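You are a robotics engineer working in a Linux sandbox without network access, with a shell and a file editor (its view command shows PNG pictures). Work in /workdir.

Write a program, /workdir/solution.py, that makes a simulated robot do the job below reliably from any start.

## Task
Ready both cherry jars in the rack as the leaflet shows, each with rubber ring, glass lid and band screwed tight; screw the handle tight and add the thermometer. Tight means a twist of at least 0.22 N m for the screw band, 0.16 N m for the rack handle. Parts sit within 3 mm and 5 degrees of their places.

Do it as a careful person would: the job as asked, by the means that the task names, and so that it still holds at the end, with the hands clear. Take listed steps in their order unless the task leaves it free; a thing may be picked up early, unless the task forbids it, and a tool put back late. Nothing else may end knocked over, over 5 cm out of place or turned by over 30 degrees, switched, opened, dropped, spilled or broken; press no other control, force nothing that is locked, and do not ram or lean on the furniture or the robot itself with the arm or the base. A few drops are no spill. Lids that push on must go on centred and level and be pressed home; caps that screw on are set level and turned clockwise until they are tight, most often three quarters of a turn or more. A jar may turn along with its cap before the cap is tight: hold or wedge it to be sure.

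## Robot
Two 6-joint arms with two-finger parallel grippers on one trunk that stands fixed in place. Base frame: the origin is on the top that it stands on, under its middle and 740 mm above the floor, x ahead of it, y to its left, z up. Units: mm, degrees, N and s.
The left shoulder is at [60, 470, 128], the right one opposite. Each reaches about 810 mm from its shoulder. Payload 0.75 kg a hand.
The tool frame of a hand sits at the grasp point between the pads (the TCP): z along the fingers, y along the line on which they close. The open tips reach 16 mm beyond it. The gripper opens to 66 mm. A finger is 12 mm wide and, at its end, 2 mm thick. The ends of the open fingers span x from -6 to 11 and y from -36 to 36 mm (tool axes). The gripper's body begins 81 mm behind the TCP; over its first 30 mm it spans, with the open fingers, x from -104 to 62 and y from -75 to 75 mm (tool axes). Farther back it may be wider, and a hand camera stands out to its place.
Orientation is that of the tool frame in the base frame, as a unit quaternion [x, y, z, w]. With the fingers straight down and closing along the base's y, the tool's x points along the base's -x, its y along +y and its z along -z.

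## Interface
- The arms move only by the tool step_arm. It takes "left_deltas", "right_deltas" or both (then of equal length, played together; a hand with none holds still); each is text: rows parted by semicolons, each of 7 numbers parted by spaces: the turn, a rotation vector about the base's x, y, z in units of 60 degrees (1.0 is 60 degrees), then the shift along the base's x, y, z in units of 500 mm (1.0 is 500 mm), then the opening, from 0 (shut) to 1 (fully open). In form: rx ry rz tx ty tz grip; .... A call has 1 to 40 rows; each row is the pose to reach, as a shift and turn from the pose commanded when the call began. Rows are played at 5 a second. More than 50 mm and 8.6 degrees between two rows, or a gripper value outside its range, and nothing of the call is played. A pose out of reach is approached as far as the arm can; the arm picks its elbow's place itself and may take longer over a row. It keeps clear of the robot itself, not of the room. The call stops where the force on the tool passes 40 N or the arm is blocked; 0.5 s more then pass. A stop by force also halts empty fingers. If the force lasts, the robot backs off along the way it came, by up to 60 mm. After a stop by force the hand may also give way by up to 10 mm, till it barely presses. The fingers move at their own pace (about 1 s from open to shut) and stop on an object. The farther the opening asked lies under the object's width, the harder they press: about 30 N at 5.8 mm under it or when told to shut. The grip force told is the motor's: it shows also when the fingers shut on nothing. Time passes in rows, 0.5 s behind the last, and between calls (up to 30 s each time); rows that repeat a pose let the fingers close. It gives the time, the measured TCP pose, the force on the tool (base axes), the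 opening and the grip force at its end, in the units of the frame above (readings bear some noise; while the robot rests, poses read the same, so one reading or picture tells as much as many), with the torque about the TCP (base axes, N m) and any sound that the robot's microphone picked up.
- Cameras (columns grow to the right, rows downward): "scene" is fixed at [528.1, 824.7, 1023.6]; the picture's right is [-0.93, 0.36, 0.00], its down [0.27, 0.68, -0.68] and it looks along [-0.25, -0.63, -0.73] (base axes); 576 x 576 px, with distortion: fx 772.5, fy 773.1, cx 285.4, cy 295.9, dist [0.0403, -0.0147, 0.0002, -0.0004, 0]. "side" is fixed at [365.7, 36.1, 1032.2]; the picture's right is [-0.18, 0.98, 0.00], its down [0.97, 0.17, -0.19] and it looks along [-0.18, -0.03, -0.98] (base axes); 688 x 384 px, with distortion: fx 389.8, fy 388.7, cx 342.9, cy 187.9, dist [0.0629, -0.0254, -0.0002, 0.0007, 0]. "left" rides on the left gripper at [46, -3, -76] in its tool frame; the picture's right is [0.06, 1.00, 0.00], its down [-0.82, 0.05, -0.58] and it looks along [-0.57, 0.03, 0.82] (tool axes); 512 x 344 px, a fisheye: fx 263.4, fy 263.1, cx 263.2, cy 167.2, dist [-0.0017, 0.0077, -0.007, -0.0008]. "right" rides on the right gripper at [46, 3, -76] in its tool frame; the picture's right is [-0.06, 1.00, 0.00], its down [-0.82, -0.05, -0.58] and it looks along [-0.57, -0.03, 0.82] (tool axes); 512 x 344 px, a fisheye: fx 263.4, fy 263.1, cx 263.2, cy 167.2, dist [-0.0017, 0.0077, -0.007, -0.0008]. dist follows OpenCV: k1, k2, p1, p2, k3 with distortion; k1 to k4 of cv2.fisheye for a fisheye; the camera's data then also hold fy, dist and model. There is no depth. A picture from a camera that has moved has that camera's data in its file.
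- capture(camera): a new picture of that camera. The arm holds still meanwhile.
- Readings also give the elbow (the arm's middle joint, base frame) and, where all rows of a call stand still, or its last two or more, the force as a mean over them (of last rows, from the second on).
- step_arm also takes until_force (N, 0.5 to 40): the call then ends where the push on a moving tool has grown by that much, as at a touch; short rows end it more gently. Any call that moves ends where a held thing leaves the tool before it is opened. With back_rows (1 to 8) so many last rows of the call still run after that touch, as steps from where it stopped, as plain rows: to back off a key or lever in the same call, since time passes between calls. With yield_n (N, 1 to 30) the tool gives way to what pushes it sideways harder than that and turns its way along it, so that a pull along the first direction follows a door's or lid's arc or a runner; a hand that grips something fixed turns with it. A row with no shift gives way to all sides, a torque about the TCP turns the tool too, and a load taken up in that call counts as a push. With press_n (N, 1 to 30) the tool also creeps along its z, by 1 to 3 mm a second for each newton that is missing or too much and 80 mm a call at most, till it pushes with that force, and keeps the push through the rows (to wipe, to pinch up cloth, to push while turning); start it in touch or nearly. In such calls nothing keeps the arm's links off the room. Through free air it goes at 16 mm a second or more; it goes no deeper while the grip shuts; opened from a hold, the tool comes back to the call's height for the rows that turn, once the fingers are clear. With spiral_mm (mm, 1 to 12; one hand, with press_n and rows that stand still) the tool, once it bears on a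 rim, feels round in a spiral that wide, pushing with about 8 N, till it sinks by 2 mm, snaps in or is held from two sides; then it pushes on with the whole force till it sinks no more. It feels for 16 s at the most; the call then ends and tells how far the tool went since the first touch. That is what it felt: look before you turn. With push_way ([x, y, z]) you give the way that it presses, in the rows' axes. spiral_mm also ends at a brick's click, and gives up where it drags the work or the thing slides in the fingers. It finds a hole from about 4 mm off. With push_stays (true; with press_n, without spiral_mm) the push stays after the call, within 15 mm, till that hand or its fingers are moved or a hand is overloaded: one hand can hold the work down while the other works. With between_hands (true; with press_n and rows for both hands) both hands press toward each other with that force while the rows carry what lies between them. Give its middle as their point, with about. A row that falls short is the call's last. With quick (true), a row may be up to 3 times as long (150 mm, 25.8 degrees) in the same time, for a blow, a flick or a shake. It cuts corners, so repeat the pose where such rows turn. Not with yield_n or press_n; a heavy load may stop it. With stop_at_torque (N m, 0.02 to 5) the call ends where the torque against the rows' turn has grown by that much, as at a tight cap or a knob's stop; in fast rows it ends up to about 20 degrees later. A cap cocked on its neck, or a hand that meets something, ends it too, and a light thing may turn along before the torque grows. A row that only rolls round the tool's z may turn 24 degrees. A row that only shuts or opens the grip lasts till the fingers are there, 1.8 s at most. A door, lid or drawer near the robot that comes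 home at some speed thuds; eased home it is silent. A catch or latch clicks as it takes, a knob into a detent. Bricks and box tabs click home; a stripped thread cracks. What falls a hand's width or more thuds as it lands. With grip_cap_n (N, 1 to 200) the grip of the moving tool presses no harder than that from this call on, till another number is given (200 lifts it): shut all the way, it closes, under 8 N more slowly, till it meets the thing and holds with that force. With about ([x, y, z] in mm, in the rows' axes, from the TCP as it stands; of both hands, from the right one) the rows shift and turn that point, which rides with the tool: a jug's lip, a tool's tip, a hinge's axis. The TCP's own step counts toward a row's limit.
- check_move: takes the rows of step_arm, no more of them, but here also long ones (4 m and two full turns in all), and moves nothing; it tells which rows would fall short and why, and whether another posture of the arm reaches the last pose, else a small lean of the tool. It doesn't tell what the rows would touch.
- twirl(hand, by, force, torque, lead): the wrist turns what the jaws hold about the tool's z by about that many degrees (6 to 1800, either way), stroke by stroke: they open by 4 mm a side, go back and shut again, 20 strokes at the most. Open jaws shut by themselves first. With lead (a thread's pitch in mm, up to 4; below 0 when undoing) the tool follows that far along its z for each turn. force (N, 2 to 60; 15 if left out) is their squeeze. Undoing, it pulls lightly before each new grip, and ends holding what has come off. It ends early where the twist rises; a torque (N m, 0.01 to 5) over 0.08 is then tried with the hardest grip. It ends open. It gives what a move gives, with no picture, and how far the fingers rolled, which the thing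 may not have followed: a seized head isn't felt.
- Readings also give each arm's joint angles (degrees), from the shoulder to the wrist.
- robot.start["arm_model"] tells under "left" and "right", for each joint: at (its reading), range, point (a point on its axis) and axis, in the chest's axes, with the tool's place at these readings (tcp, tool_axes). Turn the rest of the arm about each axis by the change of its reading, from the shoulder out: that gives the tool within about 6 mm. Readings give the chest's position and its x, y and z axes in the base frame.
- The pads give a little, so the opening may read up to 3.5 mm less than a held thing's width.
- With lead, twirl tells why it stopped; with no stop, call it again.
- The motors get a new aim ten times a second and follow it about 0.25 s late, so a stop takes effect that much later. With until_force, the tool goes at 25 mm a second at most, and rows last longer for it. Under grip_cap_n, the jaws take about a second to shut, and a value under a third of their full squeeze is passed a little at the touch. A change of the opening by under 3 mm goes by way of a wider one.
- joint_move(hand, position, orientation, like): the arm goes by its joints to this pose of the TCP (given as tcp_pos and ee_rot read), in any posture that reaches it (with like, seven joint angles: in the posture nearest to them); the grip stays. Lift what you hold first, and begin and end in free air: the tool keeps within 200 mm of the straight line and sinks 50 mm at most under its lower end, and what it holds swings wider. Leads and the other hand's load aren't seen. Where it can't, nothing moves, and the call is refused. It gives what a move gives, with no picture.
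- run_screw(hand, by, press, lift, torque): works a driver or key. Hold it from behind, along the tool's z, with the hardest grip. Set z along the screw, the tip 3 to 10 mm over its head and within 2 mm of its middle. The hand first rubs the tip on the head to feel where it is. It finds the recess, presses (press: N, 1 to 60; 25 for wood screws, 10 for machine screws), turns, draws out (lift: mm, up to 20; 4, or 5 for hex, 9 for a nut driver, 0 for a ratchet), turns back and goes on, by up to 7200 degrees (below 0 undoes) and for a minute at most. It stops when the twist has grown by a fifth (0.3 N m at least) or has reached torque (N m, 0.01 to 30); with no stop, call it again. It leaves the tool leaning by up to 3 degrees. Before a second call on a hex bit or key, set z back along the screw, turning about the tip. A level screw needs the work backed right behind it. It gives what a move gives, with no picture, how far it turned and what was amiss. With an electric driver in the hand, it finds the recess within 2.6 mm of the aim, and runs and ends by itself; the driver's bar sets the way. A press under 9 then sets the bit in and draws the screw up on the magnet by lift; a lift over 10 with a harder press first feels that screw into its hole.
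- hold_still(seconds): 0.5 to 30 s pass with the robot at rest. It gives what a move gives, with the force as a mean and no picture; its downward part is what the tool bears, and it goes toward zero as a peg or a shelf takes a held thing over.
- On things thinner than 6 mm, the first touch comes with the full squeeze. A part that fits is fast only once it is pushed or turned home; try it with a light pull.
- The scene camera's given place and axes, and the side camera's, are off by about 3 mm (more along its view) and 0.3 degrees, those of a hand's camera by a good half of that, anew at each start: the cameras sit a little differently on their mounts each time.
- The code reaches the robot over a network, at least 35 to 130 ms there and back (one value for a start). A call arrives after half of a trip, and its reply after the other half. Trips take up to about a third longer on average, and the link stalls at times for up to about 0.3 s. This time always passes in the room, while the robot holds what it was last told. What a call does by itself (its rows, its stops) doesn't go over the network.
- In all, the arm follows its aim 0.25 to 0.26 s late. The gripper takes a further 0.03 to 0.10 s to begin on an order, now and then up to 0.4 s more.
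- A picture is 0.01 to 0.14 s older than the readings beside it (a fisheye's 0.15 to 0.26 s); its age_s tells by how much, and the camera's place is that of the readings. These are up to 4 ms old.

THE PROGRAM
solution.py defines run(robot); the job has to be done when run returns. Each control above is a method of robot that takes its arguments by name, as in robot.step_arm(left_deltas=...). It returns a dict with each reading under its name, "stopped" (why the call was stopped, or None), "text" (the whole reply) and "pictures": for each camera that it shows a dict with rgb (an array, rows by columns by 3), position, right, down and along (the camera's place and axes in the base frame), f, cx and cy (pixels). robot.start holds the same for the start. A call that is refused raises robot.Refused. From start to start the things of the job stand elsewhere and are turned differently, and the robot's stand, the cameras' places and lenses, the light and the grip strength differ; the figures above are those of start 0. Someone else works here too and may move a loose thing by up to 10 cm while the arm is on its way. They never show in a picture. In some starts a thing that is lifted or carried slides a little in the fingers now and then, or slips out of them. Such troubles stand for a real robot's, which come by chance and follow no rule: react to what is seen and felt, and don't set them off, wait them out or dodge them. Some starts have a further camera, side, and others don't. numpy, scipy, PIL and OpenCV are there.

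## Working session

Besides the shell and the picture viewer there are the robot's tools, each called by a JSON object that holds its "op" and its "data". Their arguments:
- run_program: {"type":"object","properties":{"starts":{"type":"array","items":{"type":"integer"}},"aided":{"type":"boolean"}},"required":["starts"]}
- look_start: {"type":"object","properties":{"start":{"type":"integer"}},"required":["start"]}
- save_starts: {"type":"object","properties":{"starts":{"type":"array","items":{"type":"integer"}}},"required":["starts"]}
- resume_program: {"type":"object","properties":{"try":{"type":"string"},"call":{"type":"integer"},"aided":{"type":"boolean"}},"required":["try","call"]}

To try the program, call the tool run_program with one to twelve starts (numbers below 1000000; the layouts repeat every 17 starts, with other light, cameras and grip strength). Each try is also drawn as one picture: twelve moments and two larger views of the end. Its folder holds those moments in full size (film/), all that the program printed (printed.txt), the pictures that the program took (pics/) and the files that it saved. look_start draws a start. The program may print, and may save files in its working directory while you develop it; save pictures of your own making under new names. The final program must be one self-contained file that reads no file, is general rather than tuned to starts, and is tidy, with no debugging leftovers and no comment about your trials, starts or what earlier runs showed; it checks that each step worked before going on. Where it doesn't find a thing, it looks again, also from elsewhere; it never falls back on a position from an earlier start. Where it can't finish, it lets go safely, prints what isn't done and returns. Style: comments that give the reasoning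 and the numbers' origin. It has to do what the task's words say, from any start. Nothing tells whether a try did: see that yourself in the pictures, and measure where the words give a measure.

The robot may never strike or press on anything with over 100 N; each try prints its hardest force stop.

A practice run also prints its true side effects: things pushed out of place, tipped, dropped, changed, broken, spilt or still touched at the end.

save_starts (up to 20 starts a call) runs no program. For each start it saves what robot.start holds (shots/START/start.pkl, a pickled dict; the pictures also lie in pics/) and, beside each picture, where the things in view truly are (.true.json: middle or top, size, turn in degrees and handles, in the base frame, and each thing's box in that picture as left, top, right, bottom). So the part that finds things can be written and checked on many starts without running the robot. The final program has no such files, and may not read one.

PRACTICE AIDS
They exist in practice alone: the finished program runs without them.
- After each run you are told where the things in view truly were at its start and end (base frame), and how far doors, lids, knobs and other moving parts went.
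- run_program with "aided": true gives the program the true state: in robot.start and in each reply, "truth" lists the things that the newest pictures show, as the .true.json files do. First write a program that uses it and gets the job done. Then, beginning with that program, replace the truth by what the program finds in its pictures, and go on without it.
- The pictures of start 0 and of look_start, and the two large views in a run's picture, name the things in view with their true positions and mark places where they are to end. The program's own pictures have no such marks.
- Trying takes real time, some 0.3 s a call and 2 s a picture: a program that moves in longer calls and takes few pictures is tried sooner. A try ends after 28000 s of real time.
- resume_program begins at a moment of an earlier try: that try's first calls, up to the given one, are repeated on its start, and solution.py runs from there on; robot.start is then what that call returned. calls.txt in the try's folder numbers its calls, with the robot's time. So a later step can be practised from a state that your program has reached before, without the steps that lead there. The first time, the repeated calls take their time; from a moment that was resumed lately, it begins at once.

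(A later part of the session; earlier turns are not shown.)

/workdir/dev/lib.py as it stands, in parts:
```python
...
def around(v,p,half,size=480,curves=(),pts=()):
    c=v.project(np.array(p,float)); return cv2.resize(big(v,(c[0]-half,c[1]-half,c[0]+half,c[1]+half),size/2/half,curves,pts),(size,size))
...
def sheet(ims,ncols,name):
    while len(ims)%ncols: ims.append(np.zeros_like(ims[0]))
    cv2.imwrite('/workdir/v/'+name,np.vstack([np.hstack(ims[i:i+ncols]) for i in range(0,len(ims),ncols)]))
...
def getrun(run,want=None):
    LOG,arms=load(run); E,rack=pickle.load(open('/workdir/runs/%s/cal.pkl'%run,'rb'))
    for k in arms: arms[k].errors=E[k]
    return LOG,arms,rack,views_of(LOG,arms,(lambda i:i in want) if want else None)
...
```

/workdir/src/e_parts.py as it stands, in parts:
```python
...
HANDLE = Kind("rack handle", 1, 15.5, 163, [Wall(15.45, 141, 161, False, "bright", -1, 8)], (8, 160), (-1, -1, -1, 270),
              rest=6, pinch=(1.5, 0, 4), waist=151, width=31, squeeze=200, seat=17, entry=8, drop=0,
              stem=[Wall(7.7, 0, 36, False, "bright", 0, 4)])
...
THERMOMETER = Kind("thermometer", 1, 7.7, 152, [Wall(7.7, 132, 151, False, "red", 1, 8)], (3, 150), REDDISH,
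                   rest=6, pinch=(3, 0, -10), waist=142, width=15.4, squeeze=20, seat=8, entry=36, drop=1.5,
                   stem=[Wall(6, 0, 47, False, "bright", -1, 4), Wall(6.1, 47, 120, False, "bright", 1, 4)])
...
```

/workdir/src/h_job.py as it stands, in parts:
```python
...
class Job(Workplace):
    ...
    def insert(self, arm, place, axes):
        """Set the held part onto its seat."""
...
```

```bash
cd /workdir && sed -n '/##### exp/,$p' runs/019_start15/dev.txt | grep -v "wind" | cut -c1-170 | awk '!/lower/ || NR<60' | head -130
```

```text
101 ##### exp t 151.2
101 ##### the handle t 151.2
101 ===== rack handle stud left -76.8 0.0
104 locate tube [0.21 1.41 0.1 ] 0.96 None
104 locate stud [-0.19 -0.38  0.  ] 0.56
104 pick rack handle [ 21.15 187.54   3.5 ] heading -98
110 close [ 20.2  187.58   5.51] [-0.14  0.03  0.13] 1.0 ('off', array([ 1.2,  1.6, -1. ]), [6.0, 169.0], 'tilt', 0)
111    lower [0.54 0.23 9.12] [ 1.4 -0.9  3.5] [-1.    1.    1.   -0.18 -1.    2.41]
112    lower [0.67 0.38 2.83] [ 0.2  3.3 -0.7] [-1.03  0.94  0.06  1.02  1.48  0.5 ]
113    lower [ 0.77 -0.03  2.26] [ 0.5 -0.1  0.5] [-1.28  0.8   0.05  2.    0.08  0.13]
114    lower [-0.59 -0.08  2.15] [-0.5 -0.1  1.5] [-0.86  0.79  0.02 -0.36  0.34  1.5 ]
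115    lower [-0.51 -0.55  0.91] [-0.4  2.9 -0.2] [-0.81  1.01 -0.02 -0.99  1.4   1.52]
116    lower [-0.52 -0.61  0.85] [-0.5  1.5  0.6] [-0.81  0.97  0.02 -1.64  1.91  1.52]
117    lower [-0.03 -0.58  0.66] [-0.3 -0.6  1.2] [-0.13  0.94 -0.01 -2.    2.    2.  ]
118    lower [-0.06  0.07  0.58] [-0.4  0.9  1.2] [-0.28  1.13  0.01  0.06  1.72  1.95]
120 gripped 30.4 [-0.14  0.45 -0.05] turn [-0.14  0.37  0.37]
123 in hand [  4.99  -0.07 154.89] [ 3.42 -0.07 -0.06] top [-0.32  0.54 -0.  ] tilt 1.1 0.76 ('off', array([ 1.4,  3.2, -0.2]), [52.0, 215.0], 'tilt', 0)
127 in hand [  1.55   1.15 154.46] [-3.44  1.22 -0.43] top [ 0.54 -0.32 -0.48] tilt 0.45 0.9 ('off', array([ 2. ,  3.8, -1.5]), [81.0, 244.0], 'tilt', 1)
127 the right arm finds no free way
127 the right arm finds no free way
131 in hand [  1.54   0.83 154.37] [-0.01 -0.32 -0.09] top [ 0.05  0.06 -0.09] tilt 1.39 0.78 ('off', array([ 1.5,  2.9, -1.3]), [38.0, 201.0], 'tilt', 1)
131    lower [ 0.29  0.17 20.19] [  3.5 -15.7   3.4] [-1.   -1.    1.    0.48 -1.    0.32]
132    lower [ 0.55 -1.08 16.75] [  3.1 -15.9   2.6] [-1.01 -0.58 -0.67  0.72  2.    0.39]
133    lower [ 0.27  0.84 17.07] [-0.3  2.5 -5.2] [-0.26 -0.18 -0.87 -0.17  0.85  0.42]
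134    lower [ 0.66  0.08 17.37] [-0.7 -0.5 -0.8] [ 0.13  0.15 -0.73 -0.05 -0.58  0.51]
135    lower [ 1.41 -2.78 15.56] [ 1.5 -9.4  2.6] [ 0.15  0.48 -1.43  0.58  2.    0.42]
136    lower [ 0.42 -0.83 15.36] [-1.4  4.9 -3.6] [-0.04  0.48 -1.48  0.82  1.95  0.49]
137    lower [-0.13 -0.11 15.65] [-0.9 -1.2  0.6] [-0.02  0.76 -1.29  0.52  0.93  0.47]
138    lower [-0.2   1.37 15.33] [-3.8 13.8 -6.3] [ 0.11  0.93 -0.82  0.6  -1.51  0.34]
139    lower [-0.4   0.64 15.33] [-3.7 12.8 -5.3] [ 0.23  0.9  -0.7   0.09 -1.95  0.5 ]
140    lower [ 0.51 -2.42 14.12] [ 1.4 -3.7  3.2] [ 0.48  1.13 -0.88 -0.42  0.24  0.6 ]
141    lower [ 0.32 -1.44 13.62] [-2.   7.6 -2.8] [ 0.5   1.13 -1.07 -0.46  1.21  0.46]
142    lower [ 0.4  -1.24 13.26] [-1.2  1.6  0.8] [ 0.57  1.11 -1.12 -0.46  2.    0.48]
143    lower [ 0.37 -0.94 12.9 ] [ 1.2 -2.8  2.5] [ 0.57  1.07 -1.1   0.12  2.    0.48]
144    lower [ 0.23 -0.87 12.32] [ 1.3 -3.8  2.6] [ 0.5   1.05 -1.25  0.2   2.    0.47]
145    lower [-0.31  1.64 11.45] [-1.   3.3 -0.9] [ 0.57  1.06 -1.6   0.17  1.16  0.36]
146    lower [-0.49  2.14 10.25] [-3.5 14.3 -6.9] [ 0.58  0.94 -1.55  0.13 -1.25  0.36]
147    lower [-0.44  1.38 10.3 ] [-0.4  4.7 -2.1] [ 0.53  0.93 -1.48  0.1  -2.    0.47]
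148    lower [ 0.23 -0.85 10.09] [ 0.7 -0.3  0.6] [ 0.65  0.91 -1.5  -0.12 -0.85  0.52]
149    lower [0.27 0.63 9.33] [-2.1  9.3 -4.8] [ 0.5   0.9  -1.77  0.72 -0.1   0.5 ]
150    lower [-0.01  0.49  9.32] [-0.4  2.9 -2.7] [ 0.57  0.9  -1.76  0.57 -0.36  0.51]
151    lower [-0.02  0.51  9.23] [-0.3  3.  -1.7] [ 0.57  0.89 -1.76  0.65 -0.62  0.51]
152    lower [-0.02  0.42  9.13] [ 0.5 -1.7  1.2] [ 0.55  0.88 -1.75  0.73 -0.83  0.51]
153    lower [-0.03  0.25  8.94] [-1.1  2.8 -0.1] [ 0.53  1.02 -1.73  0.78 -1.22  0.5 ]
154    lower [ 0.6  -1.5   8.61] [ 0.6 -4.8  1.7] [ 0.69  1.13 -1.7   0.75  0.    0.56]
155    lower [0.03 0.51 8.26] [-2.6 10.8 -5.8] [ 0.59  1.12 -1.75  0.99 -0.64  0.53]
156    lower [0.03 0.4  8.25] [-2.5 11.  -4.6] [ 0.58  1.11 -1.73  1.11 -0.86  0.52]
157    lower [-0.23  0.59  6.7 ] [-4.4 13.1 -5.8] [ 0.51  1.1  -1.69  1.07 -1.35  0.5 ]
158    lower [-0.25 -0.05  6.39] [-0.7  5.6 -1.8] [ 0.53  1.2  -1.54  0.86 -1.34  0.38]
159    lower [-0.05 -0.74  6.1 ] [-2.2  5.1 -0.3] [ 0.46  1.34 -1.53  1.01 -1.03  0.5 ]
160    lower [-0.18 -0.05  3.37] [-1.9  8.3 -2. ] [ 0.51  1.28 -1.53  0.94 -1.47  0.4 ]
161    lower [-0.06 -1.65  2.49] [ 0.2 -1.1  1.9] [ 0.32  1.42 -1.46  0.99 -0.59  0.37]
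162    lower [ 0.24 -1.37 -0.73] [-1.6  5.9  1.8] [ 0.59  1.33 -1.46  0.94 -0.58  0.31]
162 inserted rack handle [ 0.24 -1.37 -0.73] ([179.0, -45.0, 99.0], [17.0, 180.0], 0, 131.0)
164 in hand [ -7.66   1.79 153.56] [-9.2   0.95 -0.81] top [ 1.23 -0.17 -0.48] tilt 3.94 0.69 ('off', array([ 2.8, -0.8, -0.6]), [17.0, 180.0], 'tilt', 0)
164 highest 1.19 [  3.43 -10.09   0.13]
169 in hand [ -0.08   0.5  154.4 ] [ 7.59 -1.28  0.84] top [-1.04  0.19  0.52] tilt 2.16 0.78 ('off', array([ 1.8,  2.6, -1. ]), [35.0, 199.0], 'tilt', 2)
170    lower [-0.63 -0.02 20.52] [-2.4 13.3 -6.3] [ 1.    1.   -1.   -0.43  1.    1.99]
171    lower [-0.65 -1.84 16.47] [-3.7 13.9 -6.9] [ 0.26  0.65  0.55 -0.18 -1.21  1.05]
195 inserted rack handle [ 0.69 -1.27  4.91] ([178.0, -45.0, 105.0], [23.0, 186.0], 1, 130.0)
198 in hand [  0.98   0.36 154.48] [ 1.06 -0.14  0.07] top [-0.19  0.05  0.07] tilt 0.72 0.94 ('off', array([ 2.1,  3.2, -0.8]), [34.0, 198.0], 'tilt', 1)
227 inserted rack handle [ 0.81 -3.67  4.87] ([181.0, -46.0, 105.0], [23.0, 186.0], 0, 130.0)
230 in hand [  1.71   0.67 154.39] [ 0.72  0.31 -0.08] top [-0.04 -0.07 -0.08] tilt 0.55 0.88 ('off', array([ 1.6,  2.8, -1.3]), [36.0, 199.0], 'tilt', 0)
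274 inserted rack handle [ 0.38 -1.28  5.23] ([178.0, -44.0, 105.0], [23.0, 186.0], 1, 130.0)
277 in hand [  1.57   0.4  154.46] [-0.14 -0.27  0.07] top [-0.01  0.01  0.07] tilt 1.06 0.76 ('off', array([ 1.4,  2.9, -0.4]), [37.0, 200.0], 'tilt', 1)
319 inserted rack handle [ 0.63 -2.88  5.08] ([179.0, -45.0, 105.0], [23.0, 186.0], 1, 130.0)
322 in hand [ -4.51   0.46 153.95] [-6.08  0.06 -0.51] top [ 1.   -0.   -0.37] tilt 4.22 0.75 ('off', array([ 2.1,  0.8, -0.2]), [37.0, 201.0], 'tilt', 2)
344 inserted rack handle [1.68 2.5  5.97] ([180.0, -40.0, 105.0], [23.0, 187.0], 2, 130.0)
347 in hand [  1.44   0.71 154.39] [5.95 0.25 0.44] top [-0.95  0.01  0.3 ] tilt 0.75 0.85 ('off', array([ 1.7,  2.9, -0.3]), [35.0, 198.0], 'tilt', 1)
370 inserted rack handle [-0.92  0.43 -0.1 ] ([179.0, -42.0, 99.0], [18.0, 181.0], 1, 130.0)
372 in hand [  2.93  -1.53 154.46] [ 1.49 -2.24  0.07] top [-0.22  0.31  0.09] tilt 1.53 0.74 ('off', array([ 1.4,  3.3, -0.6]), [18.0, 181.0], 'tilt', 1)
372 highest 0.33 [-3.45  1.48 -0.09]
380 SITS rack handle [ 1.54  0.37 -0.84] tilt 0.58 0.88 True ('off', array([ 1.8,  2.2, -1.3]), [17.0, 180.0], 'tilt', 0)
380 ##### tightening the handle t 479.6
380 ===== handle right 12 0.0 29
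387 locate rack handle [ 0.8   1.1  -1.61] 0.92 ('off', array([ 1.1,  2.1, -2.1]), [17.0, 180.0], 'tilt', 0)
396 gripped 30.4 [ 0.09  0.2  -0.3 ] turn [-0.03 -0.19  0.63]
426 locate rack handle [-0.31 -0.29 -1.48] 0.9 ('off', array([ 1.8,  2.9, -2. ]), [16.0, 179.0], 'tilt', 0)
426 stroke r rack [179, -43, 22] y59.0 t0 | ss lid [276, 123, 6] y75.0 t0 | w band [176, 133, 14] y82.0 t0 | handle [179, -43, 98] y176.0 t0
438 gripped 30.7 [ 0.12  0.18 -0.49] turn [0.2  0.23 0.11]
468 locate rack handle [-0.6   1.01 -1.66] 0.9 ('off', array([ 1.2,  1.9, -2.1]), [15.0, 178.0], 'tilt', 0)
468 stroke r rack [179, -41, 22] y58.0 t0 | ss lid [276, 123, 6] y75.0 t0 | w band [176, 133, 14] y82.0 t0 | handle [179, -41, 97] y-103.0 t0
478 gripped 30.4 [-0.12 -0.12 -0.57] turn [ 0.18 -0.44  0.7 ]
508 locate rack handle [-0.16  1.1  -1.49] 0.9 ('off', array([ 2. ,  2. , -1.9]), [14.0, 177.0], 'tilt', 0)
508 stroke r rack [178, -40, 22] y57.0 t0 | ss lid [276, 123, 6] y75.0 t0 | w band [176, 133, 14] y82.0 t0 | handle [178, -40, 96] y-23.0 t0
517 gripped 30.7 [ 0.56  0.39 -0.1 ] turn [-0.08 -0.69  0.  ]
547 locate rack handle [ 0.12  0.4  -1.52] 0.88 ('off', array([ 1.2,  2.4, -1.9]), [13.0, 176.0], 'tilt', 0)
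547 stroke r rack [179, -40, 22] y57.0 t0 | ss lid [276, 123, 6] y75.0 t0 | w band [176, 133, 14] y82.0 t0 | handle [179, -40, 95] y58.0 t0
557 gripped 30.7 [ 0.09  0.43 -0.59] turn [0.04 0.21 0.01]
593 locate rack handle [-1.11  1.52 -1.63] 0.88 ('off', array([ 1. ,  1.9, -2. ]), [12.0, 175.0], 'tilt', 0)
593 stroke r rack [178, -38, 22] y56.0 t0 | ss lid [276, 123, 6] y75.0 t0 | w band [176, 133, 14] y82.0 t0 | handle [178, -38, 94] y140.0 t0
605 gripped 30.7 [ 0.37  0.46 -0.1 ] turn [ 0.71 -0.18  0.12]
614 locate rack handle [-0.15  0.15 -2.09] 0.88 ('off', array([ 0.9,  2. , -2.5]), [12.0, 175.0], 'tilt', 0)
614 TIGHT [0.04 0.06 0.05 0.06 0.22 0.32] 4.9 True r rack [178, -38, 22] y56.0 t0 | ss lid [276, 123, 6] y75.0 t0 | w band [176, 133, 14] y82.0 t0 | handle [178, -38, 94]
614 ##### the thermometer t 802.0
614 ===== thermometer tube left -213.44 0.0
622 locate tube [-0.73 -2.49  0.36] 1.0 None
622 pick thermometer [ -5.06 263.51   5.14] heading -108
630 close [ -6.46 262.46   5.46] [-0.37  0.78  3.64] 0.81 ('off', array([ 1.5,  1.5, -0.5]), [6.0, 158.0], 'tilt', 0)
638 gripped 11.5 [ 0.46  0.43 -2.18] turn [0.18 0.31 0.75]
641 in hand [  6.98  -0.18 129.87] [ 4.72 -0.18  0.04] top [-0.84  0.58  0.14] tilt 1.53 0.66 ('off', array([ 0.9,  3.7, -0.4]), [54.0, 206.0], 'tilt', 1)
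645 in hand [  1.77   0.33 128.72] [-5.21  0.5  -1.15] top [ 1.42 -0.02 -1.24] tilt 1.32 0.77 ('off', array([ 2.1,  3.4, -0.9]), [83.0, 236.0], 'tilt', 1)
645 the right arm finds no free way
645 the right arm finds no free way
650 in hand [  3.43   0.02 128.71] [ 1.66 -0.31 -0.01] top [-0.38 -0.1  -0.01] tilt 3.57 0.66 ('off', array([ 2.6,  1.9, -0.8]), [55.0, 208.0], 'tilt', 3)
677 inserted thermometer [-0.29 -1.23  0.46] ([213.0, -63.0, 87.0], [11.0, 163.0], 0, 2.0)
679 in hand [  3.28   0.17 128.85] [-0.15  0.15  0.14] top [-0.05 -0.06  0.14] tilt 0.34 0.58 ('off', array([ 1.4,  2.1, -1.6]), [10.0, 163.0], 'tilt', 0)
679 highest -0.02 [-0.49 -1.33 -0.07]
684 SITS thermometer [-4.34 -0.99  0.25] tilt 1.74 1.0 True ('off', array([0.1, 2.7, 0.2]), [8.0, 160.0], 'tilt', 0)
686 END r rack [178, -38, 22] y56.0 t0 | ss lid [276, 123, 6] y75.0 t0 | ometer [214, -63, 84] y1.0 t0 | w band [176, 133, 14] y82.0 t0 | handle [178, -38, 94] y130.0 t0
```

```bash
cd /workdir && python3 dev/jt.py 019_start2 left 128 180
```

```text
128  4 dcmd -0.58 -4.55  9.90  0.01 -9.62 | dq -0.44 -2.01  9.90 -0.06 -8.97 | e  0.21 -1.97 -1.25 -0.52  0.67 | tau  0.56 -0.32 -3.30  0.22 -2.83
129  3 dcmd  0.00  0.00 -0.00 -0.00  0.00 | dq -0.01 -0.05  0.10 -0.00 -0.04 | e  0.23 -1.92 -1.35 -0.52  0.70 | tau  0.15 -0.54 -3.06  0.06 -2.45
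131  3 dcmd  0.00 -0.00 -0.00  0.35 -0.17 | dq -0.12 -0.05  0.08  0.36 -0.20 | e  0.35 -1.87 -1.43 -0.52  0.73 | tau  0.07 -0.29 -3.17 -0.06 -2.71
132  3 dcmd  0.00 -0.00 -0.00  0.27 -0.10 | dq -0.00 -0.08  0.13 -0.00 -0.08 | e  0.35 -1.79 -1.56 -0.25  0.72 | tau -0.18  0.06 -1.94 -0.13 -1.78
133  3 dcmd  0.00 -0.00 -0.00  0.19 -0.11 | dq  0.03 -0.11  0.19  0.53 -0.18 | e  0.32 -1.68 -1.75 -0.59  0.79 | tau -0.11 -0.33 -3.14 -0.09 -2.66
134  3 dcmd -0.00 -0.00  0.00 -0.21 -0.08 | dq -0.03 -0.08  0.12 -0.02 -0.22 | e  0.35 -1.61 -1.87 -0.78  0.92 | tau  0.50  0.17 -2.41  0.21 -2.27
135  3 dcmd -0.00 -0.00  0.00 -0.17  0.01 | dq -0.01 -0.03  0.01  0.02  0.01 | e  0.36 -1.58 -1.88 -0.97  0.91 | tau  0.21  0.39 -2.13  0.12 -2.15
136  3 dcmd -0.00 -0.00  0.00 -0.17 -0.02 | dq  0.02 -0.04 -0.02 -0.51 -0.02 | e  0.34 -1.53 -1.86 -0.62  0.92 | tau  0.02  0.90 -0.77  0.02 -1.27
137  3 dcmd  0.00  0.00 -0.00  0.17  0.03 | dq -0.00 -0.04 -0.01 -0.00  0.02 | e  0.34 -1.50 -1.85 -0.45  0.93 | tau  0.02  0.44 -0.73  0.07 -0.98
138  3 dcmd  0.00  0.00 -0.00  0.17  0.03 | dq -0.01 -0.04  0.06  0.10 -0.00 | e  0.35 -1.46 -1.92 -0.37  0.96 | tau -0.07  0.25 -1.69 -0.07 -1.71
139  3 dcmd -0.00  0.44 -0.00  0.12 -0.18 | dq -0.01 -0.03  0.05  0.02 -0.34 | e  0.36 -0.99 -1.97 -0.27  1.12 | tau  0.44 -0.27 -2.52  0.11 -2.10
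140  3 dcmd  0.00  0.00  0.00  0.12  0.21 | dq -0.01 -0.06  0.10  0.01  0.15 | e  0.37 -0.93 -2.06 -0.16  1.18 | tau  0.11  0.69 -0.52  0.00 -0.89
141  3 dcmd -0.00  0.44 -0.00  0.12 -0.07 | dq  0.03  0.02 -0.05  0.38  0.05 | e  0.34 -0.50 -2.01 -0.42  1.06 | tau  0.39  1.34  1.31  0.09  0.35
142  3 dcmd -0.00  0.00  0.00 -0.20  0.04 | dq -0.00  0.01 -0.06  0.00  0.04 | e  0.34 -0.51 -1.96 -0.62  1.07 | tau -0.24  0.78  0.76 -0.12  0.17
143  3 dcmd -0.00  0.00  0.00 -0.18  0.05 | dq -0.01 -0.01 -0.00 -0.09 -0.01 | e  0.35 -0.50 -1.95 -0.70  1.13 | tau -0.42  1.34  1.20 -0.12  0.27
144  3 dcmd -0.00  0.45  0.00 -0.10 -0.05 | dq  0.01 -0.01  0.05 -0.02 -0.14 | e  0.34 -0.04 -2.00 -0.78  1.22 | tau -0.09 -0.27 -1.34  0.01 -0.99
145  3 dcmd -0.00  0.45  0.00 -0.09  0.02 | dq -0.02 -0.02  0.11 -0.18 -0.09 | e  0.35  0.43 -2.11 -0.69  1.33 | tau  0.04 -0.87 -1.47  0.03 -0.74
146  3 dcmd -0.00  0.44 -0.00  0.24  0.01 | dq -0.00  0.02  0.03 -0.00 -0.00 | e  0.35  0.84 -2.14 -0.45  1.34 | tau  0.34 -0.48 -0.51  0.12 -0.10
147  3 dcmd -0.00  0.43  0.00  0.05 -0.01 | dq  0.02  0.30  0.08  0.20 -0.12 | e  0.33  0.98 -2.22 -0.60  1.44 | tau -0.21 -0.93 -0.54 -0.08  0.09
148  3 dcmd  0.00 -0.00  0.00 -0.11  0.08 | dq  0.03  0.16  0.06 -0.20  0.04 | e  0.30  0.82 -2.28 -0.51  1.48 | tau -0.27 -0.40  0.16 -0.04  0.32
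149  3 dcmd -0.00  0.30  0.00  0.00 -0.08 | dq  0.01  0.08  0.01  0.00 -0.08 | e  0.30  1.04 -2.29 -0.51  1.48 | tau  0.36 -1.00 -0.68  0.18  0.06
150  3 dcmd -0.00  0.28  0.00  0.00 -0.08 | dq -0.02  0.82 -0.14 -0.00  0.50 | e  0.31  0.50 -2.14 -0.51  0.90 | tau  0.03  1.15  2.77  0.07  1.91
151  3 dcmd -0.00  0.24  0.00  0.00 -0.07 | dq -0.00  0.05 -0.07 -0.00  0.01 | e  0.31  0.69 -2.08 -0.50  0.82 | tau -0.04 -0.14  1.49  0.03  1.66
152  3 dcmd -0.00  0.25  0.00  0.00 -0.07 | dq  0.01  0.01 -0.03 -0.01 -0.31 | e  0.31  0.93 -2.05 -0.49  1.06 | tau -0.27 -0.48  2.34 -0.13  2.42
153  3 dcmd -0.00  0.24  0.00  0.00 -0.07 | dq -0.01  0.01 -0.02  0.00 -0.13 | e  0.31  1.17 -2.03 -0.49  1.11 | tau -0.09 -4.28 -2.59 -0.07  0.19
154  3 dcmd  0.00 -0.23 -0.00 -0.00  0.07 | dq  0.02  0.02 -0.03  0.01 -0.03 | e  0.30  0.93 -2.01 -0.50  1.21 | tau -0.04 -1.25  0.51 -0.02  1.20
155  4 dcmd  0.41 -3.62 -1.70 -0.39  1.53 | dq  0.33 -0.80 -1.33 -0.07  1.43 | e  0.38 -1.89 -2.37 -0.81  1.30 | tau -0.19  2.93  1.83 -0.03 -0.06
156  3 dcmd -0.00  0.00 -0.00 -0.00  0.00 | dq -0.01 -0.10 -0.05 -0.00  0.07 | e  0.39 -1.79 -2.31 -0.81  1.23 | tau -0.13  2.34  1.40 -0.02 -0.12
158  2 dcmd -0.53  5.73 -5.28  0.01  5.14 | dq -0.40  2.92 -4.42 -0.23  4.76 | e  0.26  1.02 -3.17 -0.57  1.61 | tau -0.11  1.92  3.96  0.01  2.70
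159  3 dcmd  0.00  0.00 -0.01  0.36 -0.35 | dq -0.02  0.39 -0.73  0.02  0.27 | e  0.28  0.63 -2.45 -0.23  0.99 | tau -0.05  1.23  2.23 -0.01  1.63
160  3 dcmd  0.00 -0.00  0.00  0.33  0.42 | dq -0.01  0.02 -0.01  0.31 -0.01 | e  0.29  0.61 -2.43 -0.21  1.42 | tau  0.23 -0.76 -1.33  0.01 -0.75
161  3 dcmd -0.00  0.45 -0.01  0.13 -0.07 | dq  0.07  0.42 -0.09  0.26  0.23 | e  0.22  0.64 -2.36 -0.34  1.12 | tau -0.18  2.24  3.14 -0.08  1.73
162  3 dcmd -0.00 -0.00  0.00 -0.27 -0.15 | dq -0.02  0.05 -0.02 -0.17 -0.11 | e  0.24  0.59 -2.34 -0.44  1.08 | tau -0.16 -0.19  0.38 -0.02  0.60
163  3 dcmd -0.00  0.37 -0.01  0.02 -0.17 | dq  0.01  0.17 -0.03 -0.01 -0.33 | e  0.22  0.79 -2.31 -0.41  1.25 | tau  0.37  0.86  1.64  0.12  1.13
164  3 dcmd -0.00 -0.00  0.00  0.01  0.31 | dq  0.01  0.03  0.02 -0.03  0.00 | e  0.21  0.76 -2.32 -0.37  1.55 | tau -0.16 -0.37 -0.26 -0.05 -0.04
165  3 dcmd  0.00  0.00  0.00  0.02  0.13 | dq -0.07  0.25 -0.00  0.31  0.41 | e  0.28  0.51 -2.32 -0.66  1.27 | tau  0.05  1.82  3.68 -0.01  2.48
166  3 dcmd -0.00 -0.00 -0.00 -0.13 -0.20 | dq  0.00 -0.01  0.00 -0.19  0.00 | e  0.28  0.52 -2.32 -0.60  1.07 | tau -0.75  1.22  1.46 -0.20  0.76
167  3 dcmd  0.00 -0.00 -0.00 -0.00 -0.20 | dq -0.00  0.05 -0.09 -0.02 -0.03 | e  0.28  0.47 -2.23 -0.59  0.89 | tau -0.07  0.54  1.36 -0.05  1.17
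168  3 dcmd  0.00 -0.00 -0.00  0.12 -0.14 | dq  0.00  0.12 -0.21  0.00 -0.00 | e  0.28  0.35 -2.02 -0.47  0.76 | tau -0.32  1.71  3.66 -0.17  2.67
169  3 dcmd -0.00  0.27 -0.01  0.00 -0.07 | dq  0.00  0.03  0.02  0.01 -0.34 | e  0.28  0.58 -2.05 -0.48  1.03 | tau  0.11 -0.31 -0.53 -0.02 -0.25
170  3 dcmd -0.00  0.00  0.00  0.01  0.33 | dq -0.01  0.02  0.01  0.02  0.01 | e  0.29  0.56 -2.05 -0.49  1.35 | tau  0.27  1.01  2.18  0.06  1.51
171  3 dcmd -0.00  0.00  0.00 -0.00  0.18 | dq -0.00  0.06  0.11  0.02 -0.03 | e  0.29  0.51 -2.16 -0.52  1.57 | tau -0.54 -0.92 -1.38 -0.24 -0.79
172  3 dcmd -0.00  0.00  0.00 -0.02  0.13 | dq -0.00 -0.03  0.37 -0.01 -0.02 | e  0.29  0.53 -2.53 -0.52  1.71 | tau -0.32  0.09  0.35 -0.19  0.25
173  3 dcmd  0.00  0.00 -0.00 -0.01 -0.49 | dq -0.01 -0.00  0.02  0.00 -0.18 | e  0.30  0.54 -2.55 -0.53  1.40 | tau  0.04 -0.15 -0.47 -0.03 -0.27
174  3 dcmd -0.00  0.17 -0.00  0.00 -0.05 | dq  0.01  0.06  0.00 -0.02 -0.09 | e  0.28  0.64 -2.56 -0.51  1.45 | tau  0.31 -0.32 -0.30  0.08  0.03
175  3 dcmd  0.00  0.00  0.00 -0.00  0.07 | dq  0.00  0.05  0.01  0.02  0.18 | e  0.28  0.59 -2.56 -0.53  1.34 | tau  0.01  1.47  3.38 -0.03  2.39
176  3 dcmd  0.00 -0.00 -0.00 -0.02 -0.09 | dq -0.00  0.07 -0.14 -0.00  0.08 | e  0.29  0.52 -2.43 -0.55  1.17 | tau  0.02  1.32  3.36 -0.00  2.47
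177  3 dcmd -0.00  0.19 -0.00 -0.01 -0.10 | dq -0.01  0.16 -0.30 -0.00  0.13 | e  0.29  0.56 -2.13 -0.55  0.94 | tau  0.11  0.08  0.79  0.02  0.84
178  3 dcmd -0.00  0.19 -0.00  0.00 -0.05 | dq -0.00  0.01  0.02 -0.00 -0.08 | e  0.29  0.73 -2.15 -0.55  0.96 | tau  0.10  0.12  0.69 -0.01  0.72
179  3 dcmd -0.00 -0.00  0.00  0.08  0.42 | dq  0.00  0.01  0.03  0.00 -0.07 | e  0.29  0.72 -2.18 -0.47  1.45 | tau  0.12 -1.20 -1.05 -0.03 -0.28
180  3 dcmd -0.00  0.20 -0.00  0.00 -0.06 | dq -0.01  0.03  0.05 -0.00 -0.07 | e  0.30  0.90 -2.23 -0.47  1.46 | tau -0.16 -3.03 -2.58 -0.11 -0.62
```

```bash
cd /workdir && ls runs | tail -8; cat runs/017*/dev.txt | grep -v " x \| q5 \| Fz " | cut -c1-150 | head -90
```

```text
015_start5
015_start7
015_start9
016_start2
017_start2
018_start2
019_start15
019_start2
16 == rest
16     y [-0.03 -0.01 -0.17 -0.13  0.01 -0.02 -0.08  0.1   0.07  0.07  0.01  0.05]
16     z [0.23 0.23 0.55 0.75 1.22 1.45 1.71 1.9  2.14 2.42 2.6  2.87]
16     q2 [-0.04 -0.04 -0.12 -0.14 -0.16 -0.2  -0.25 -0.28 -0.31 -0.33 -0.35 -0.39]
16     q3 [0.03 0.03 0.12 0.12 0.09 0.11 0.16 0.18 0.21 0.2  0.2  0.23]
16     Fy [16.8 13.6 13.  12.9 12.8 11.8 11.8 10.2 10.4  9.9  9.5  9. ]
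28 == tiny .01 2 rows
28     y [ 0.05 -0.08 -0.11 -0.16 -0.09 -0.09 -0.06  0.    0.    0.    0.04  0.04]
28     z [3.15 3.34 3.57 3.84 4.3  4.49 4.85 4.76 5.04 5.23 5.93 6.12]
28     q2 [-0.42 -0.44 -0.48 -0.53 -0.56 -0.58 -0.63 -0.61 -0.63 -0.65 -0.72 -0.73]
28     q3 [0.22 0.24 0.26 0.31 0.29 0.29 0.31 0.3  0.29 0.29 0.29 0.28]
28     Fy [8.1 8.2 8.6 7.7 7.  7.1 7.  6.3 7.4 6.7 6.8 6.7]
40 == tiny .3 1 row
40     y [ 0.04 -0.02  0.02  0.09  0.03 -0.11 -0.15 -0.22 -0.28 -0.34 -0.27 -0.37]
40     z [6.31 6.59 6.7  6.84 6.92 5.82 5.87 5.96 5.94 6.03 6.11 6.25]
40     q2 [-0.75 -0.78 -0.79 -0.83 -0.86 -0.86 -0.88 -0.89 -0.92 -0.93 -0.95 -0.99]
40     q3 [0.28 0.28 0.28 0.34 0.4  0.58 0.61 0.62 0.68 0.68 0.71 0.75]
40     Fy [ 6.2  5.3  5.6 13.  12.6 15.1 14.4 13.3 12.8 11.2 11.5 10.7]
52 == tiny .3 + 4 still
52     y [-0.5  -0.53 -0.57 -0.63 -0.63 -0.49 -0.56 -0.56 -0.67 -0.63 -0.63 -0.68]
52     z [6.42 6.63 6.96 7.03 7.31 7.84 8.03 8.31 8.43 8.73 9.12 9.24]
52     q2 [-1.04 -1.06 -1.1  -1.14 -1.16 -1.21 -1.23 -1.25 -1.3  -1.33 -1.34 -1.42]
52     q3 [0.81 0.81 0.83 0.89 0.88 0.88 0.88 0.87 0.95 0.94 0.89 1.02]
52     Fy [ 9.6  8.9  8.8  8.   7.   6.8  6.4  5.7  5.3  5.5 -0.5  9.8]
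64 == 1.5 1 row
64     y [-1.08 -1.06 -1.16 -0.9  -0.69 -0.62 -0.67 -0.68 -0.96 -0.75 -1.   -0.83]
64     z [ 9.28  9.43 10.15 10.73 12.25 12.44 12.33 12.31 12.33 12.61 12.85 13.33]
64     q2 [-1.38 -1.44 -1.41 -1.41 -1.4  -1.41 -1.43 -1.45 -1.4  -1.46 -1.42 -1.45]
64     q3 [0.93 1.01 0.82 0.72 0.42 0.41 0.47 0.51 0.4  0.47 0.35 0.32]
64     Fy [ 2.5 11.6 -5.6 -7.  -8.   5.9 10.9 10.4 -8.   6.1 -7.9  3.4]
76 == 1.5 + 4 still
76     y [-0.57 -0.39 -0.47 -0.54 -0.54 -0.66 -0.65 -0.71 -0.7  -0.74 -0.65 -0.77]
76     z [13.61 14.04 13.96 13.77 13.77 13.75 13.75 13.74 13.74 13.77 13.77 13.75]
76     q2 [-1.45 -1.44 -1.51 -1.5  -1.5  -1.53 -1.53 -1.56 -1.56 -1.6  -1.6  -1.63]
76     q3 [0.27 0.19 0.32 0.34 0.34 0.41 0.41 0.47 0.47 0.54 0.53 0.6 ]
76     Fy [-1.8 -7.3  9.9  8.8  1.7  6.5  2.2  6.   1.6  7.   2.   6.5]
88 == 1.5 until
88     y [-0.71 -0.78 -1.09 -1.02 -1.1  -1.1  -0.92 -0.86 -0.79 -0.57 -0.57 -0.56]
88     z [13.77 11.93 12.76 12.93 13.25 13.73 14.03 14.25 14.35 14.42 14.42 14.2 ]
88     q2 [-1.61 -1.62 -1.61 -1.63 -1.62 -1.64 -1.62 -1.64 -1.64 -1.65 -1.65 -1.67]
88     q3 [0.54 0.92 0.71 0.74 0.65 0.59 0.51 0.5  0.49 0.5  0.5  0.6 ]
88     Fy [  2.1  10.5  -9.3   3.9  -9.   -2.4 -10.   -8.7  -2.5   7.5  -1.6  10. ]
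100 == turn .1
100     y [-0.62 -0.62 -0.84 -0.63 -0.64 -0.45 -0.32 -0.27 -0.27 -0.27 -0.39 -0.39]
100     z [14.02 13.92 13.84 13.92 14.11 14.41 14.72 14.84 15.02 15.02 14.91 14.82]
100     q2 [-1.66 -1.66 -1.7  -1.66 -1.67 -1.65 -1.67 -1.65 -1.66 -1.66 -1.69 -1.68]
100     q3 [0.61 0.62 0.71 0.62 0.61 0.52 0.51 0.45 0.44 0.44 0.51 0.51]
100     Fy [  9.1   9.    7.3  -6.5  -6.1 -10.7  -9.6  -8.6  -5.5   6.9   6.9   7.2]
112 == rest
112     y [-0.46 -0.49 -0.63 -0.69 -0.69 -0.69 -0.69 -0.69 -0.74 -0.67 -0.67 -0.67]
112     z [14.72 14.68 14.53 14.44 14.44 14.34 14.34 14.33 14.31 14.12 14.12 14.12]
112     q2 [-1.68 -1.69 -1.71 -1.71 -1.71 -1.7  -1.7  -1.72 -1.75 -1.73 -1.73 -1.73]
112     q3 [0.52 0.56 0.61 0.63 0.63 0.63 0.63 0.67 0.73 0.73 0.73 0.73]
112     Fy [5.1 5.6 4.5 4.1 3.8 3.8 3.1 2.7 2.2 2.1 2.9 2.5]
120 == joint_move same
120     y [-0.66 -0.74 -0.82 -0.85 -0.92 -1.53 -1.6  -1.74]
120     z [-4.08 -4.45 -4.64 -5.   -5.19 -7.08 -7.46 -7.57]
120     q2 [-0.03 -0.    0.01  0.06  0.07  0.15  0.18  0.18]
120     q3 [0.79 0.8  0.82 0.79 0.81 0.98 1.   1.  ]
120     Fy [-2.9 -2.4 -2.2 -4.  -5.3  4.2  5.  -2.7]
132 == joint_move 1.5
132     y [-1.95 -2.35 -2.   -1.94 -2.01 -2.22 -2.02 -2.13 -2.19 -2.2  -2.2  -2.06]
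132     z [-7.76 -7.47 -7.49 -7.66 -7.79 -7.87 -7.88 -8.01 -8.1  -8.19 -8.29 -8.47]
132     q2 [0.18 0.26 0.22 0.26 0.27 0.28 0.28 0.32 0.32 0.33 0.34 0.36]
132     q3 [1.03 0.82 0.91 0.86 0.86 0.85 0.86 0.81 0.82 0.82 0.83 0.82]
132     Fy [ -3.2 -14.4   0.6  -7.9  -3.4 -12.    1.3 -12.7  -2.   -7.3  -1.8  -6.1]
156 == joint_move down
156     y [-2.07 -1.31 -2.28 -2.13 -1.99 -2.   -2.65 -2.51 -1.82 -1.68 -2.41 -1.96 -2.03 -2.24 -1.98 -1.9  -2.04 -2.58 -2.28 -2.1  -2.04 -2.19 -2.13 -
156     z [ -8.66  -8.58 -12.28 -12.56 -13.27 -13.55 -17.6  -17.8  -17.86 -18.06 -21.98 -21.98 -22.17 -23.38 -24.19 -25.29 -25.92 -29.21 -29.3  -29.5 
156     q2 [0.38 0.36 0.37 0.35 0.36 0.38 0.32 0.33 0.37 0.38 0.35 0.36 0.37 0.35 0.36 0.36 0.32 0.33 0.34 0.33 0.33 0.32 0.32 0.28]
156     q3 [0.82 0.86 1.52 1.61 1.74 1.74 2.6  2.63 2.59 2.61 3.39 3.38 3.39 3.66 3.82 4.01 4.22 4.8  4.81 4.89 5.07 5.29 5.32 6.2 ]
156     Fy [-1.1  3.8  6.1  4.7  5.1  3.   6.9  2.3  3.9  3.9  7.3  5.4  4.6  6.2  5.5  5.6  6.4  2.7  6.1  4.9  7.1  6.1  4.1  8.1]
172 == step down 1
172     y [-3.17 -2.77 -2.91 -2.58 -2.32 -3.65 -3.66 -3.66 -3.13 -3.31 -3.38 -3.39 -3.14 -3.21 -3.21 -2.81]
172     z [-36.38 -37.95 -38.25 -38.47 -38.75 -42.97 -43.15 -43.15 -43.25 -44.56 -46.46 -46.65 -47.57 -47.88 -47.98 -47.96]
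172     q2 [0.32 0.3  0.29 0.3  0.3  0.27 0.29 0.29 0.3  0.29 0.27 0.29 0.29 0.27 0.27 0.28]
172     q3 [6.18 6.53 6.6  6.65 6.71 7.53 7.53 7.53 7.55 7.81 8.21 8.21 8.4  8.51 8.51 8.5 ]
172     Fy [-3.4  6.7  6.9  6.7  5.6  7.7 -1.3  1.4  5.2  6.9  6.8 -3.7  5.9  4.  -1.2  0. ]
```

```bash
cd /workdir && grep -l "spiral\|press_n" src/*.py src_old_1420/* dev/*.py 2>/dev/null; grep -l "spiral" runs/*/calls.txt; grep -l "press_n" runs/*/calls.txt; grep -l "twirl" runs/*/calls.txt; sed -n '/##### the thermometer/,$p' runs/019_start15/dev.txt | grep lower | cut -c1-110 | tail -28; grep "wind" runs/019_start15/dev.txt | tail -16 | cut -c1-100; sed -n '1,/##### tightening the handle/p' runs/015_start2/dev.txt | tail -19 | cut -c1-110
```

```text
runs/009_start2/calls.txt
650    lower [ 1.28 -2.21 45.83] [-3.7 13.2 -5.4] [ 1.    1.   -1.   -1.    1.   -1.02]
651    lower [ 0.44 -1.11 45.1 ] [-3.8 14.1 -5.4] [ 1.09  0.71  0.17 -0.28 -0.48  0.26]
652    lower [ 0.28 -0.81 44.01] [-0.4  3.1  0.4] [1.01 0.94 0.22 0.17 0.02 0.06]
653    lower [-1.79  1.32 38.84] [-2.9  7.2 -1.9] [ 0.89  0.89 -0.03 -1.35 -1.18  0.17]
654    lower [-1.42  1.37 38.5 ] [-3.6 12.8 -4.4] [ 0.83  0.85  0.04 -1.94 -2.   -0.01]
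655    lower [-0.96  0.01 38.15] [-4.1 14.4 -4.6] [ 0.83  0.58  1.19 -2.   -2.    0.16]
656    lower [ 1.3  -1.76 38.34] [ 1.1 -2.6  2.1] [ 0.95  0.57  1.3  -0.93 -0.31  0.1 ]
657    lower [ 0.47  0.72 37.6 ] [-4.5 14.9 -6.3] [ 0.83  0.57  1.02  0.75 -0.5   0.07]
658    lower [ 0.4   0.41 37.75] [-4.7 13.3 -5.5] [ 0.75  0.54  1.25  1.29 -0.99  0.04]
659    lower [ 0.37  0.22 38.09] [-0.6  3.1 -0.4] [ 0.61  0.51  1.49  1.89 -1.43 -0.57]
660    lower [-2.01 -0.77 37.71] [-3.2 11.  -4.1] [ 0.52  0.69  1.43 -0.8  -1.41  0.85]
661    lower [-1.91 -0.93 35.59] [ 1.4 -1.3  1.5] [ 0.71  0.62  0.9  -2.    1.39  1.31]
662    lower [ 0.13  0.6  35.67] [ 0.8 -2.4  1.8] [ 0.57  0.64  0.86 -0.55  0.87  1.16]
663    lower [ 0.42  0.33 34.96] [-4.2 15.8 -6.3] [ 0.55  0.54  1.07  0.57 -0.28  1.16]
664    lower [ 0.39  0.31 34.85] [-3.2 10.  -4.6] [ 0.53  0.48  1.33  0.99 -0.79  1.16]
665    lower [-0.14 -0.88 32.88] [ 2.7 -7.6  4. ] [0.4  0.46 0.59 0.59 1.43 1.13]
666    lower [ 0.06 -0.87 29.06] [ 2.8 -8.6  3.6] [ 0.53  0.61 -0.88  0.58  2.    1.22]
667    lower [-0.47 -0.08 29.55] [-4.  13.2 -5.9] [ 0.4   0.83 -0.61  0.46  0.3   1.16]
668    lower [-0.51  0.04 28.98] [-2.9 12.  -3.8] [ 0.31  0.62  1.29  0.62 -2.    1.1 ]
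669    lower [ 0.01 -1.37 28.28] [ 0.8 -4.5  3.3] [ 0.4   0.8   1.28  0.58 -0.98  1.14]
670    lower [-0.29  0.07 21.9 ] [-4.  14.2 -5.1] [0.48 0.76 0.15 0.56 0.1  1.22]
671    lower [-0.51  0.29 19.24] [-3.7 10.9 -3.8] [ 0.45  0.86  0.21  0.41 -0.43  1.21]
672    lower [-0.39  0.52 14.28] [-4.7 15.6 -5.8] [ 0.57  0.69  0.66  0.42 -1.15  1.08]
673    lower [-0.29  0.06 11.22] [-3.7 13.6 -4.9] [ 0.47  0.68  1.09  0.56 -1.58  1.26]
674    lower [-0.28 -1.    6.17] [ 1.6 -6.7  3.4] [0.42 0.68 0.67 0.28 0.2  1.28]
675    lower [-0.75  0.73  3.31] [ 1.  -3.1  3.2] [ 0.28  0.82  0.39  0.59 -1.09  1.27]
676    lower [-0.62  0.32  1.67] [-2.4  6.4 -1.5] [ 0.59  0.91  0.45 -0.02 -1.03  1.35]
677    lower [-0.29 -1.23  0.46] [-0.1 -1.6  3.6] [ 0.51  0.95  0.46 -0.01  0.25  1.16]
567   wind 120 twist 0.05 [-1.2 -7.9  0.7] 30.7 [ 0.01 -0.12 -1.18]
568   wind 132 twist 0.06 [-0.5 -7.  -0.5] 30.7 [-0.17 -0.09 -1.24]
569   wind 144 twist 0.06 [-1.2 -7.5 -0.1] 30.7 [-0.27 -0.2  -1.09]
570   wind 156 twist 0.07 [-2.8 -8.8  0. ] 30.7 [-0.16 -0.24 -1.21]
571   wind 168 twist 0.04 [-0.9 -5.1  2.1] 30.7 [-0.31  0.04 -1.26]
572   wind 180 twist 0.04 [-1.5 -4.7  1.3] 30.7 [-0.44  0.14 -1.27]
573   wind 192 twist 0.09 [-1.3 -5.7  1.6] 30.7 [-0.53  0.34 -1.25]
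574   wind 204 twist 0.06 [-2.1 -5.6  1.4] 30.7 [-0.62  0.67 -1.3 ]
575   wind 216 twist 0.06 [0.4 1.7 6.6] 30.7 [-0.82  0.99 -1.37]
576   wind 228 twist 0.03 [0.4 1.  5.8] 30.7 [-0.8   1.19 -1.49]
577   wind 240 twist 0.03 [0.2 0.8 8.2] 30.7 [-0.72  1.42 -1.58]
578   wind 252 twist 0.06 [0.1 1.4 8.4] 30.7 [-0.95  1.95 -1.62]
579   wind 264 twist 0.05 [ 0.5  4.1 10.9] 30.7 [-0.95  2.14 -1.76]
583   wind 276 twist 0.17 [1.7 4.7 8.7] 30.7 [-0.99  2.17 -1.84]
587   wind 280 twist 0.22 [0.3 2.8 4.3] 30.7 [-0.9   2.04 -1.79]
609   wind 12 twist 0.32 [-0.5 -3.4  3.4] 30.7 [ 0.43  0.33 -0.08]
897 locate tube [-0.02 -0.08  0.12] 1.0 None
897 locate stud [ 0.04  0.19 -0.  ] 0.44
898    lower [ 0.67 -2.24  9.89] owed -1.4 [ 1.5 -7.6  2.3]
899    lower [ 0.5  -1.46  8.57] owed -0.4 [ 2.  -9.   3.4]
900    lower [-0.22  0.62  4.36] owed -2.0 [ 2.8 -9.8  2.4]
901    lower [-0.36  0.56  0.94] owed -2.0 [ 2.8 -9.7  2.9]
902    lower [ 0.09 -0.75  0.72] owed -1.2 [  1.4 -10.    3.7]
903    lower [ 0.11 -0.44 -1.19] owed -2.0 [  2.7 -10.2   3.5]
904    lower [-0.32  0.1   2.73] owed -0.1 [ 0.1 -2.4 -0.8]
905    lower [-0.33  0.23  2.64] owed 2.2 [ 2.4 -5.3  3. ]
906    lower [-0.61  1.11 -1.28] owed -1.3 [ 3.  -9.3  3.4]
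907    lower [-0.4  -0.28  1.35] owed 1.0 [ 2.1 -9.5  2.7]
908    lower [-0.13 -0.69  0.52] owed 1.2 [ 2.7 -9.5  2.7]
908 inserted rack handle [-0.13 -0.69  1.32] ([185.0, -18.0, 100.0], [18.0, 182.0], 1, 91.0)
910 in hand [  6.14  -0.32 154.91] [ 1.74 -1.12  0.06] top [-0.29  0.17  0.11] tilt 2.04 0.6 ('off', array([ 4
918 locate tube [-0.08 -2.87  0.13] 0.92 None
918 locate stud [ 0.23 -0.31  0.  ] 0.46
918 SITS rack handle True [ 0.24 -2.04 -0.22] tilt 0.83 0.96 True ('off', array([ 4.8, -0.2, -0.6]), [17.0, 18
918 ##### tightening the handle t 1250.0
```

```bash
cd /workdir && cat > dev/th.py <<'EOF'
import sys; sys.path.insert(0,'/workdir/dev')
from lib import *
import re
def inhand(run,i):
    for l in open('/workdir/runs/%s/dev.txt'%run):
        if l.startswith('%d in hand'%i): return np.array(re.search(r'\[(.*?)\]',l).group(1).split(),float)
ims=[]
for run,i,K in (('019_start15',641,THERMOMETER),('019_start15',645,THERMOMETER),('019_start15',650,THERMOMETER),('019_start15',679,THERMOMETER),('019_start2',122,HANDLE),('019_start2',126,HANDLE),('019_start2',130,HANDLE),('019_start2',157,HANDLE)):
    LOG,arms,rack,V=getrun(run,[i]); v=V[i]
    foot=inhand(run,i); c=v.tcp+v.tool@(foot-[0,0,25])
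    ims+=[around(v,c,24,480)]
sheet(ims,4,'a.png')
EOF
python3 dev/th.py
```

```text
(no output)
```

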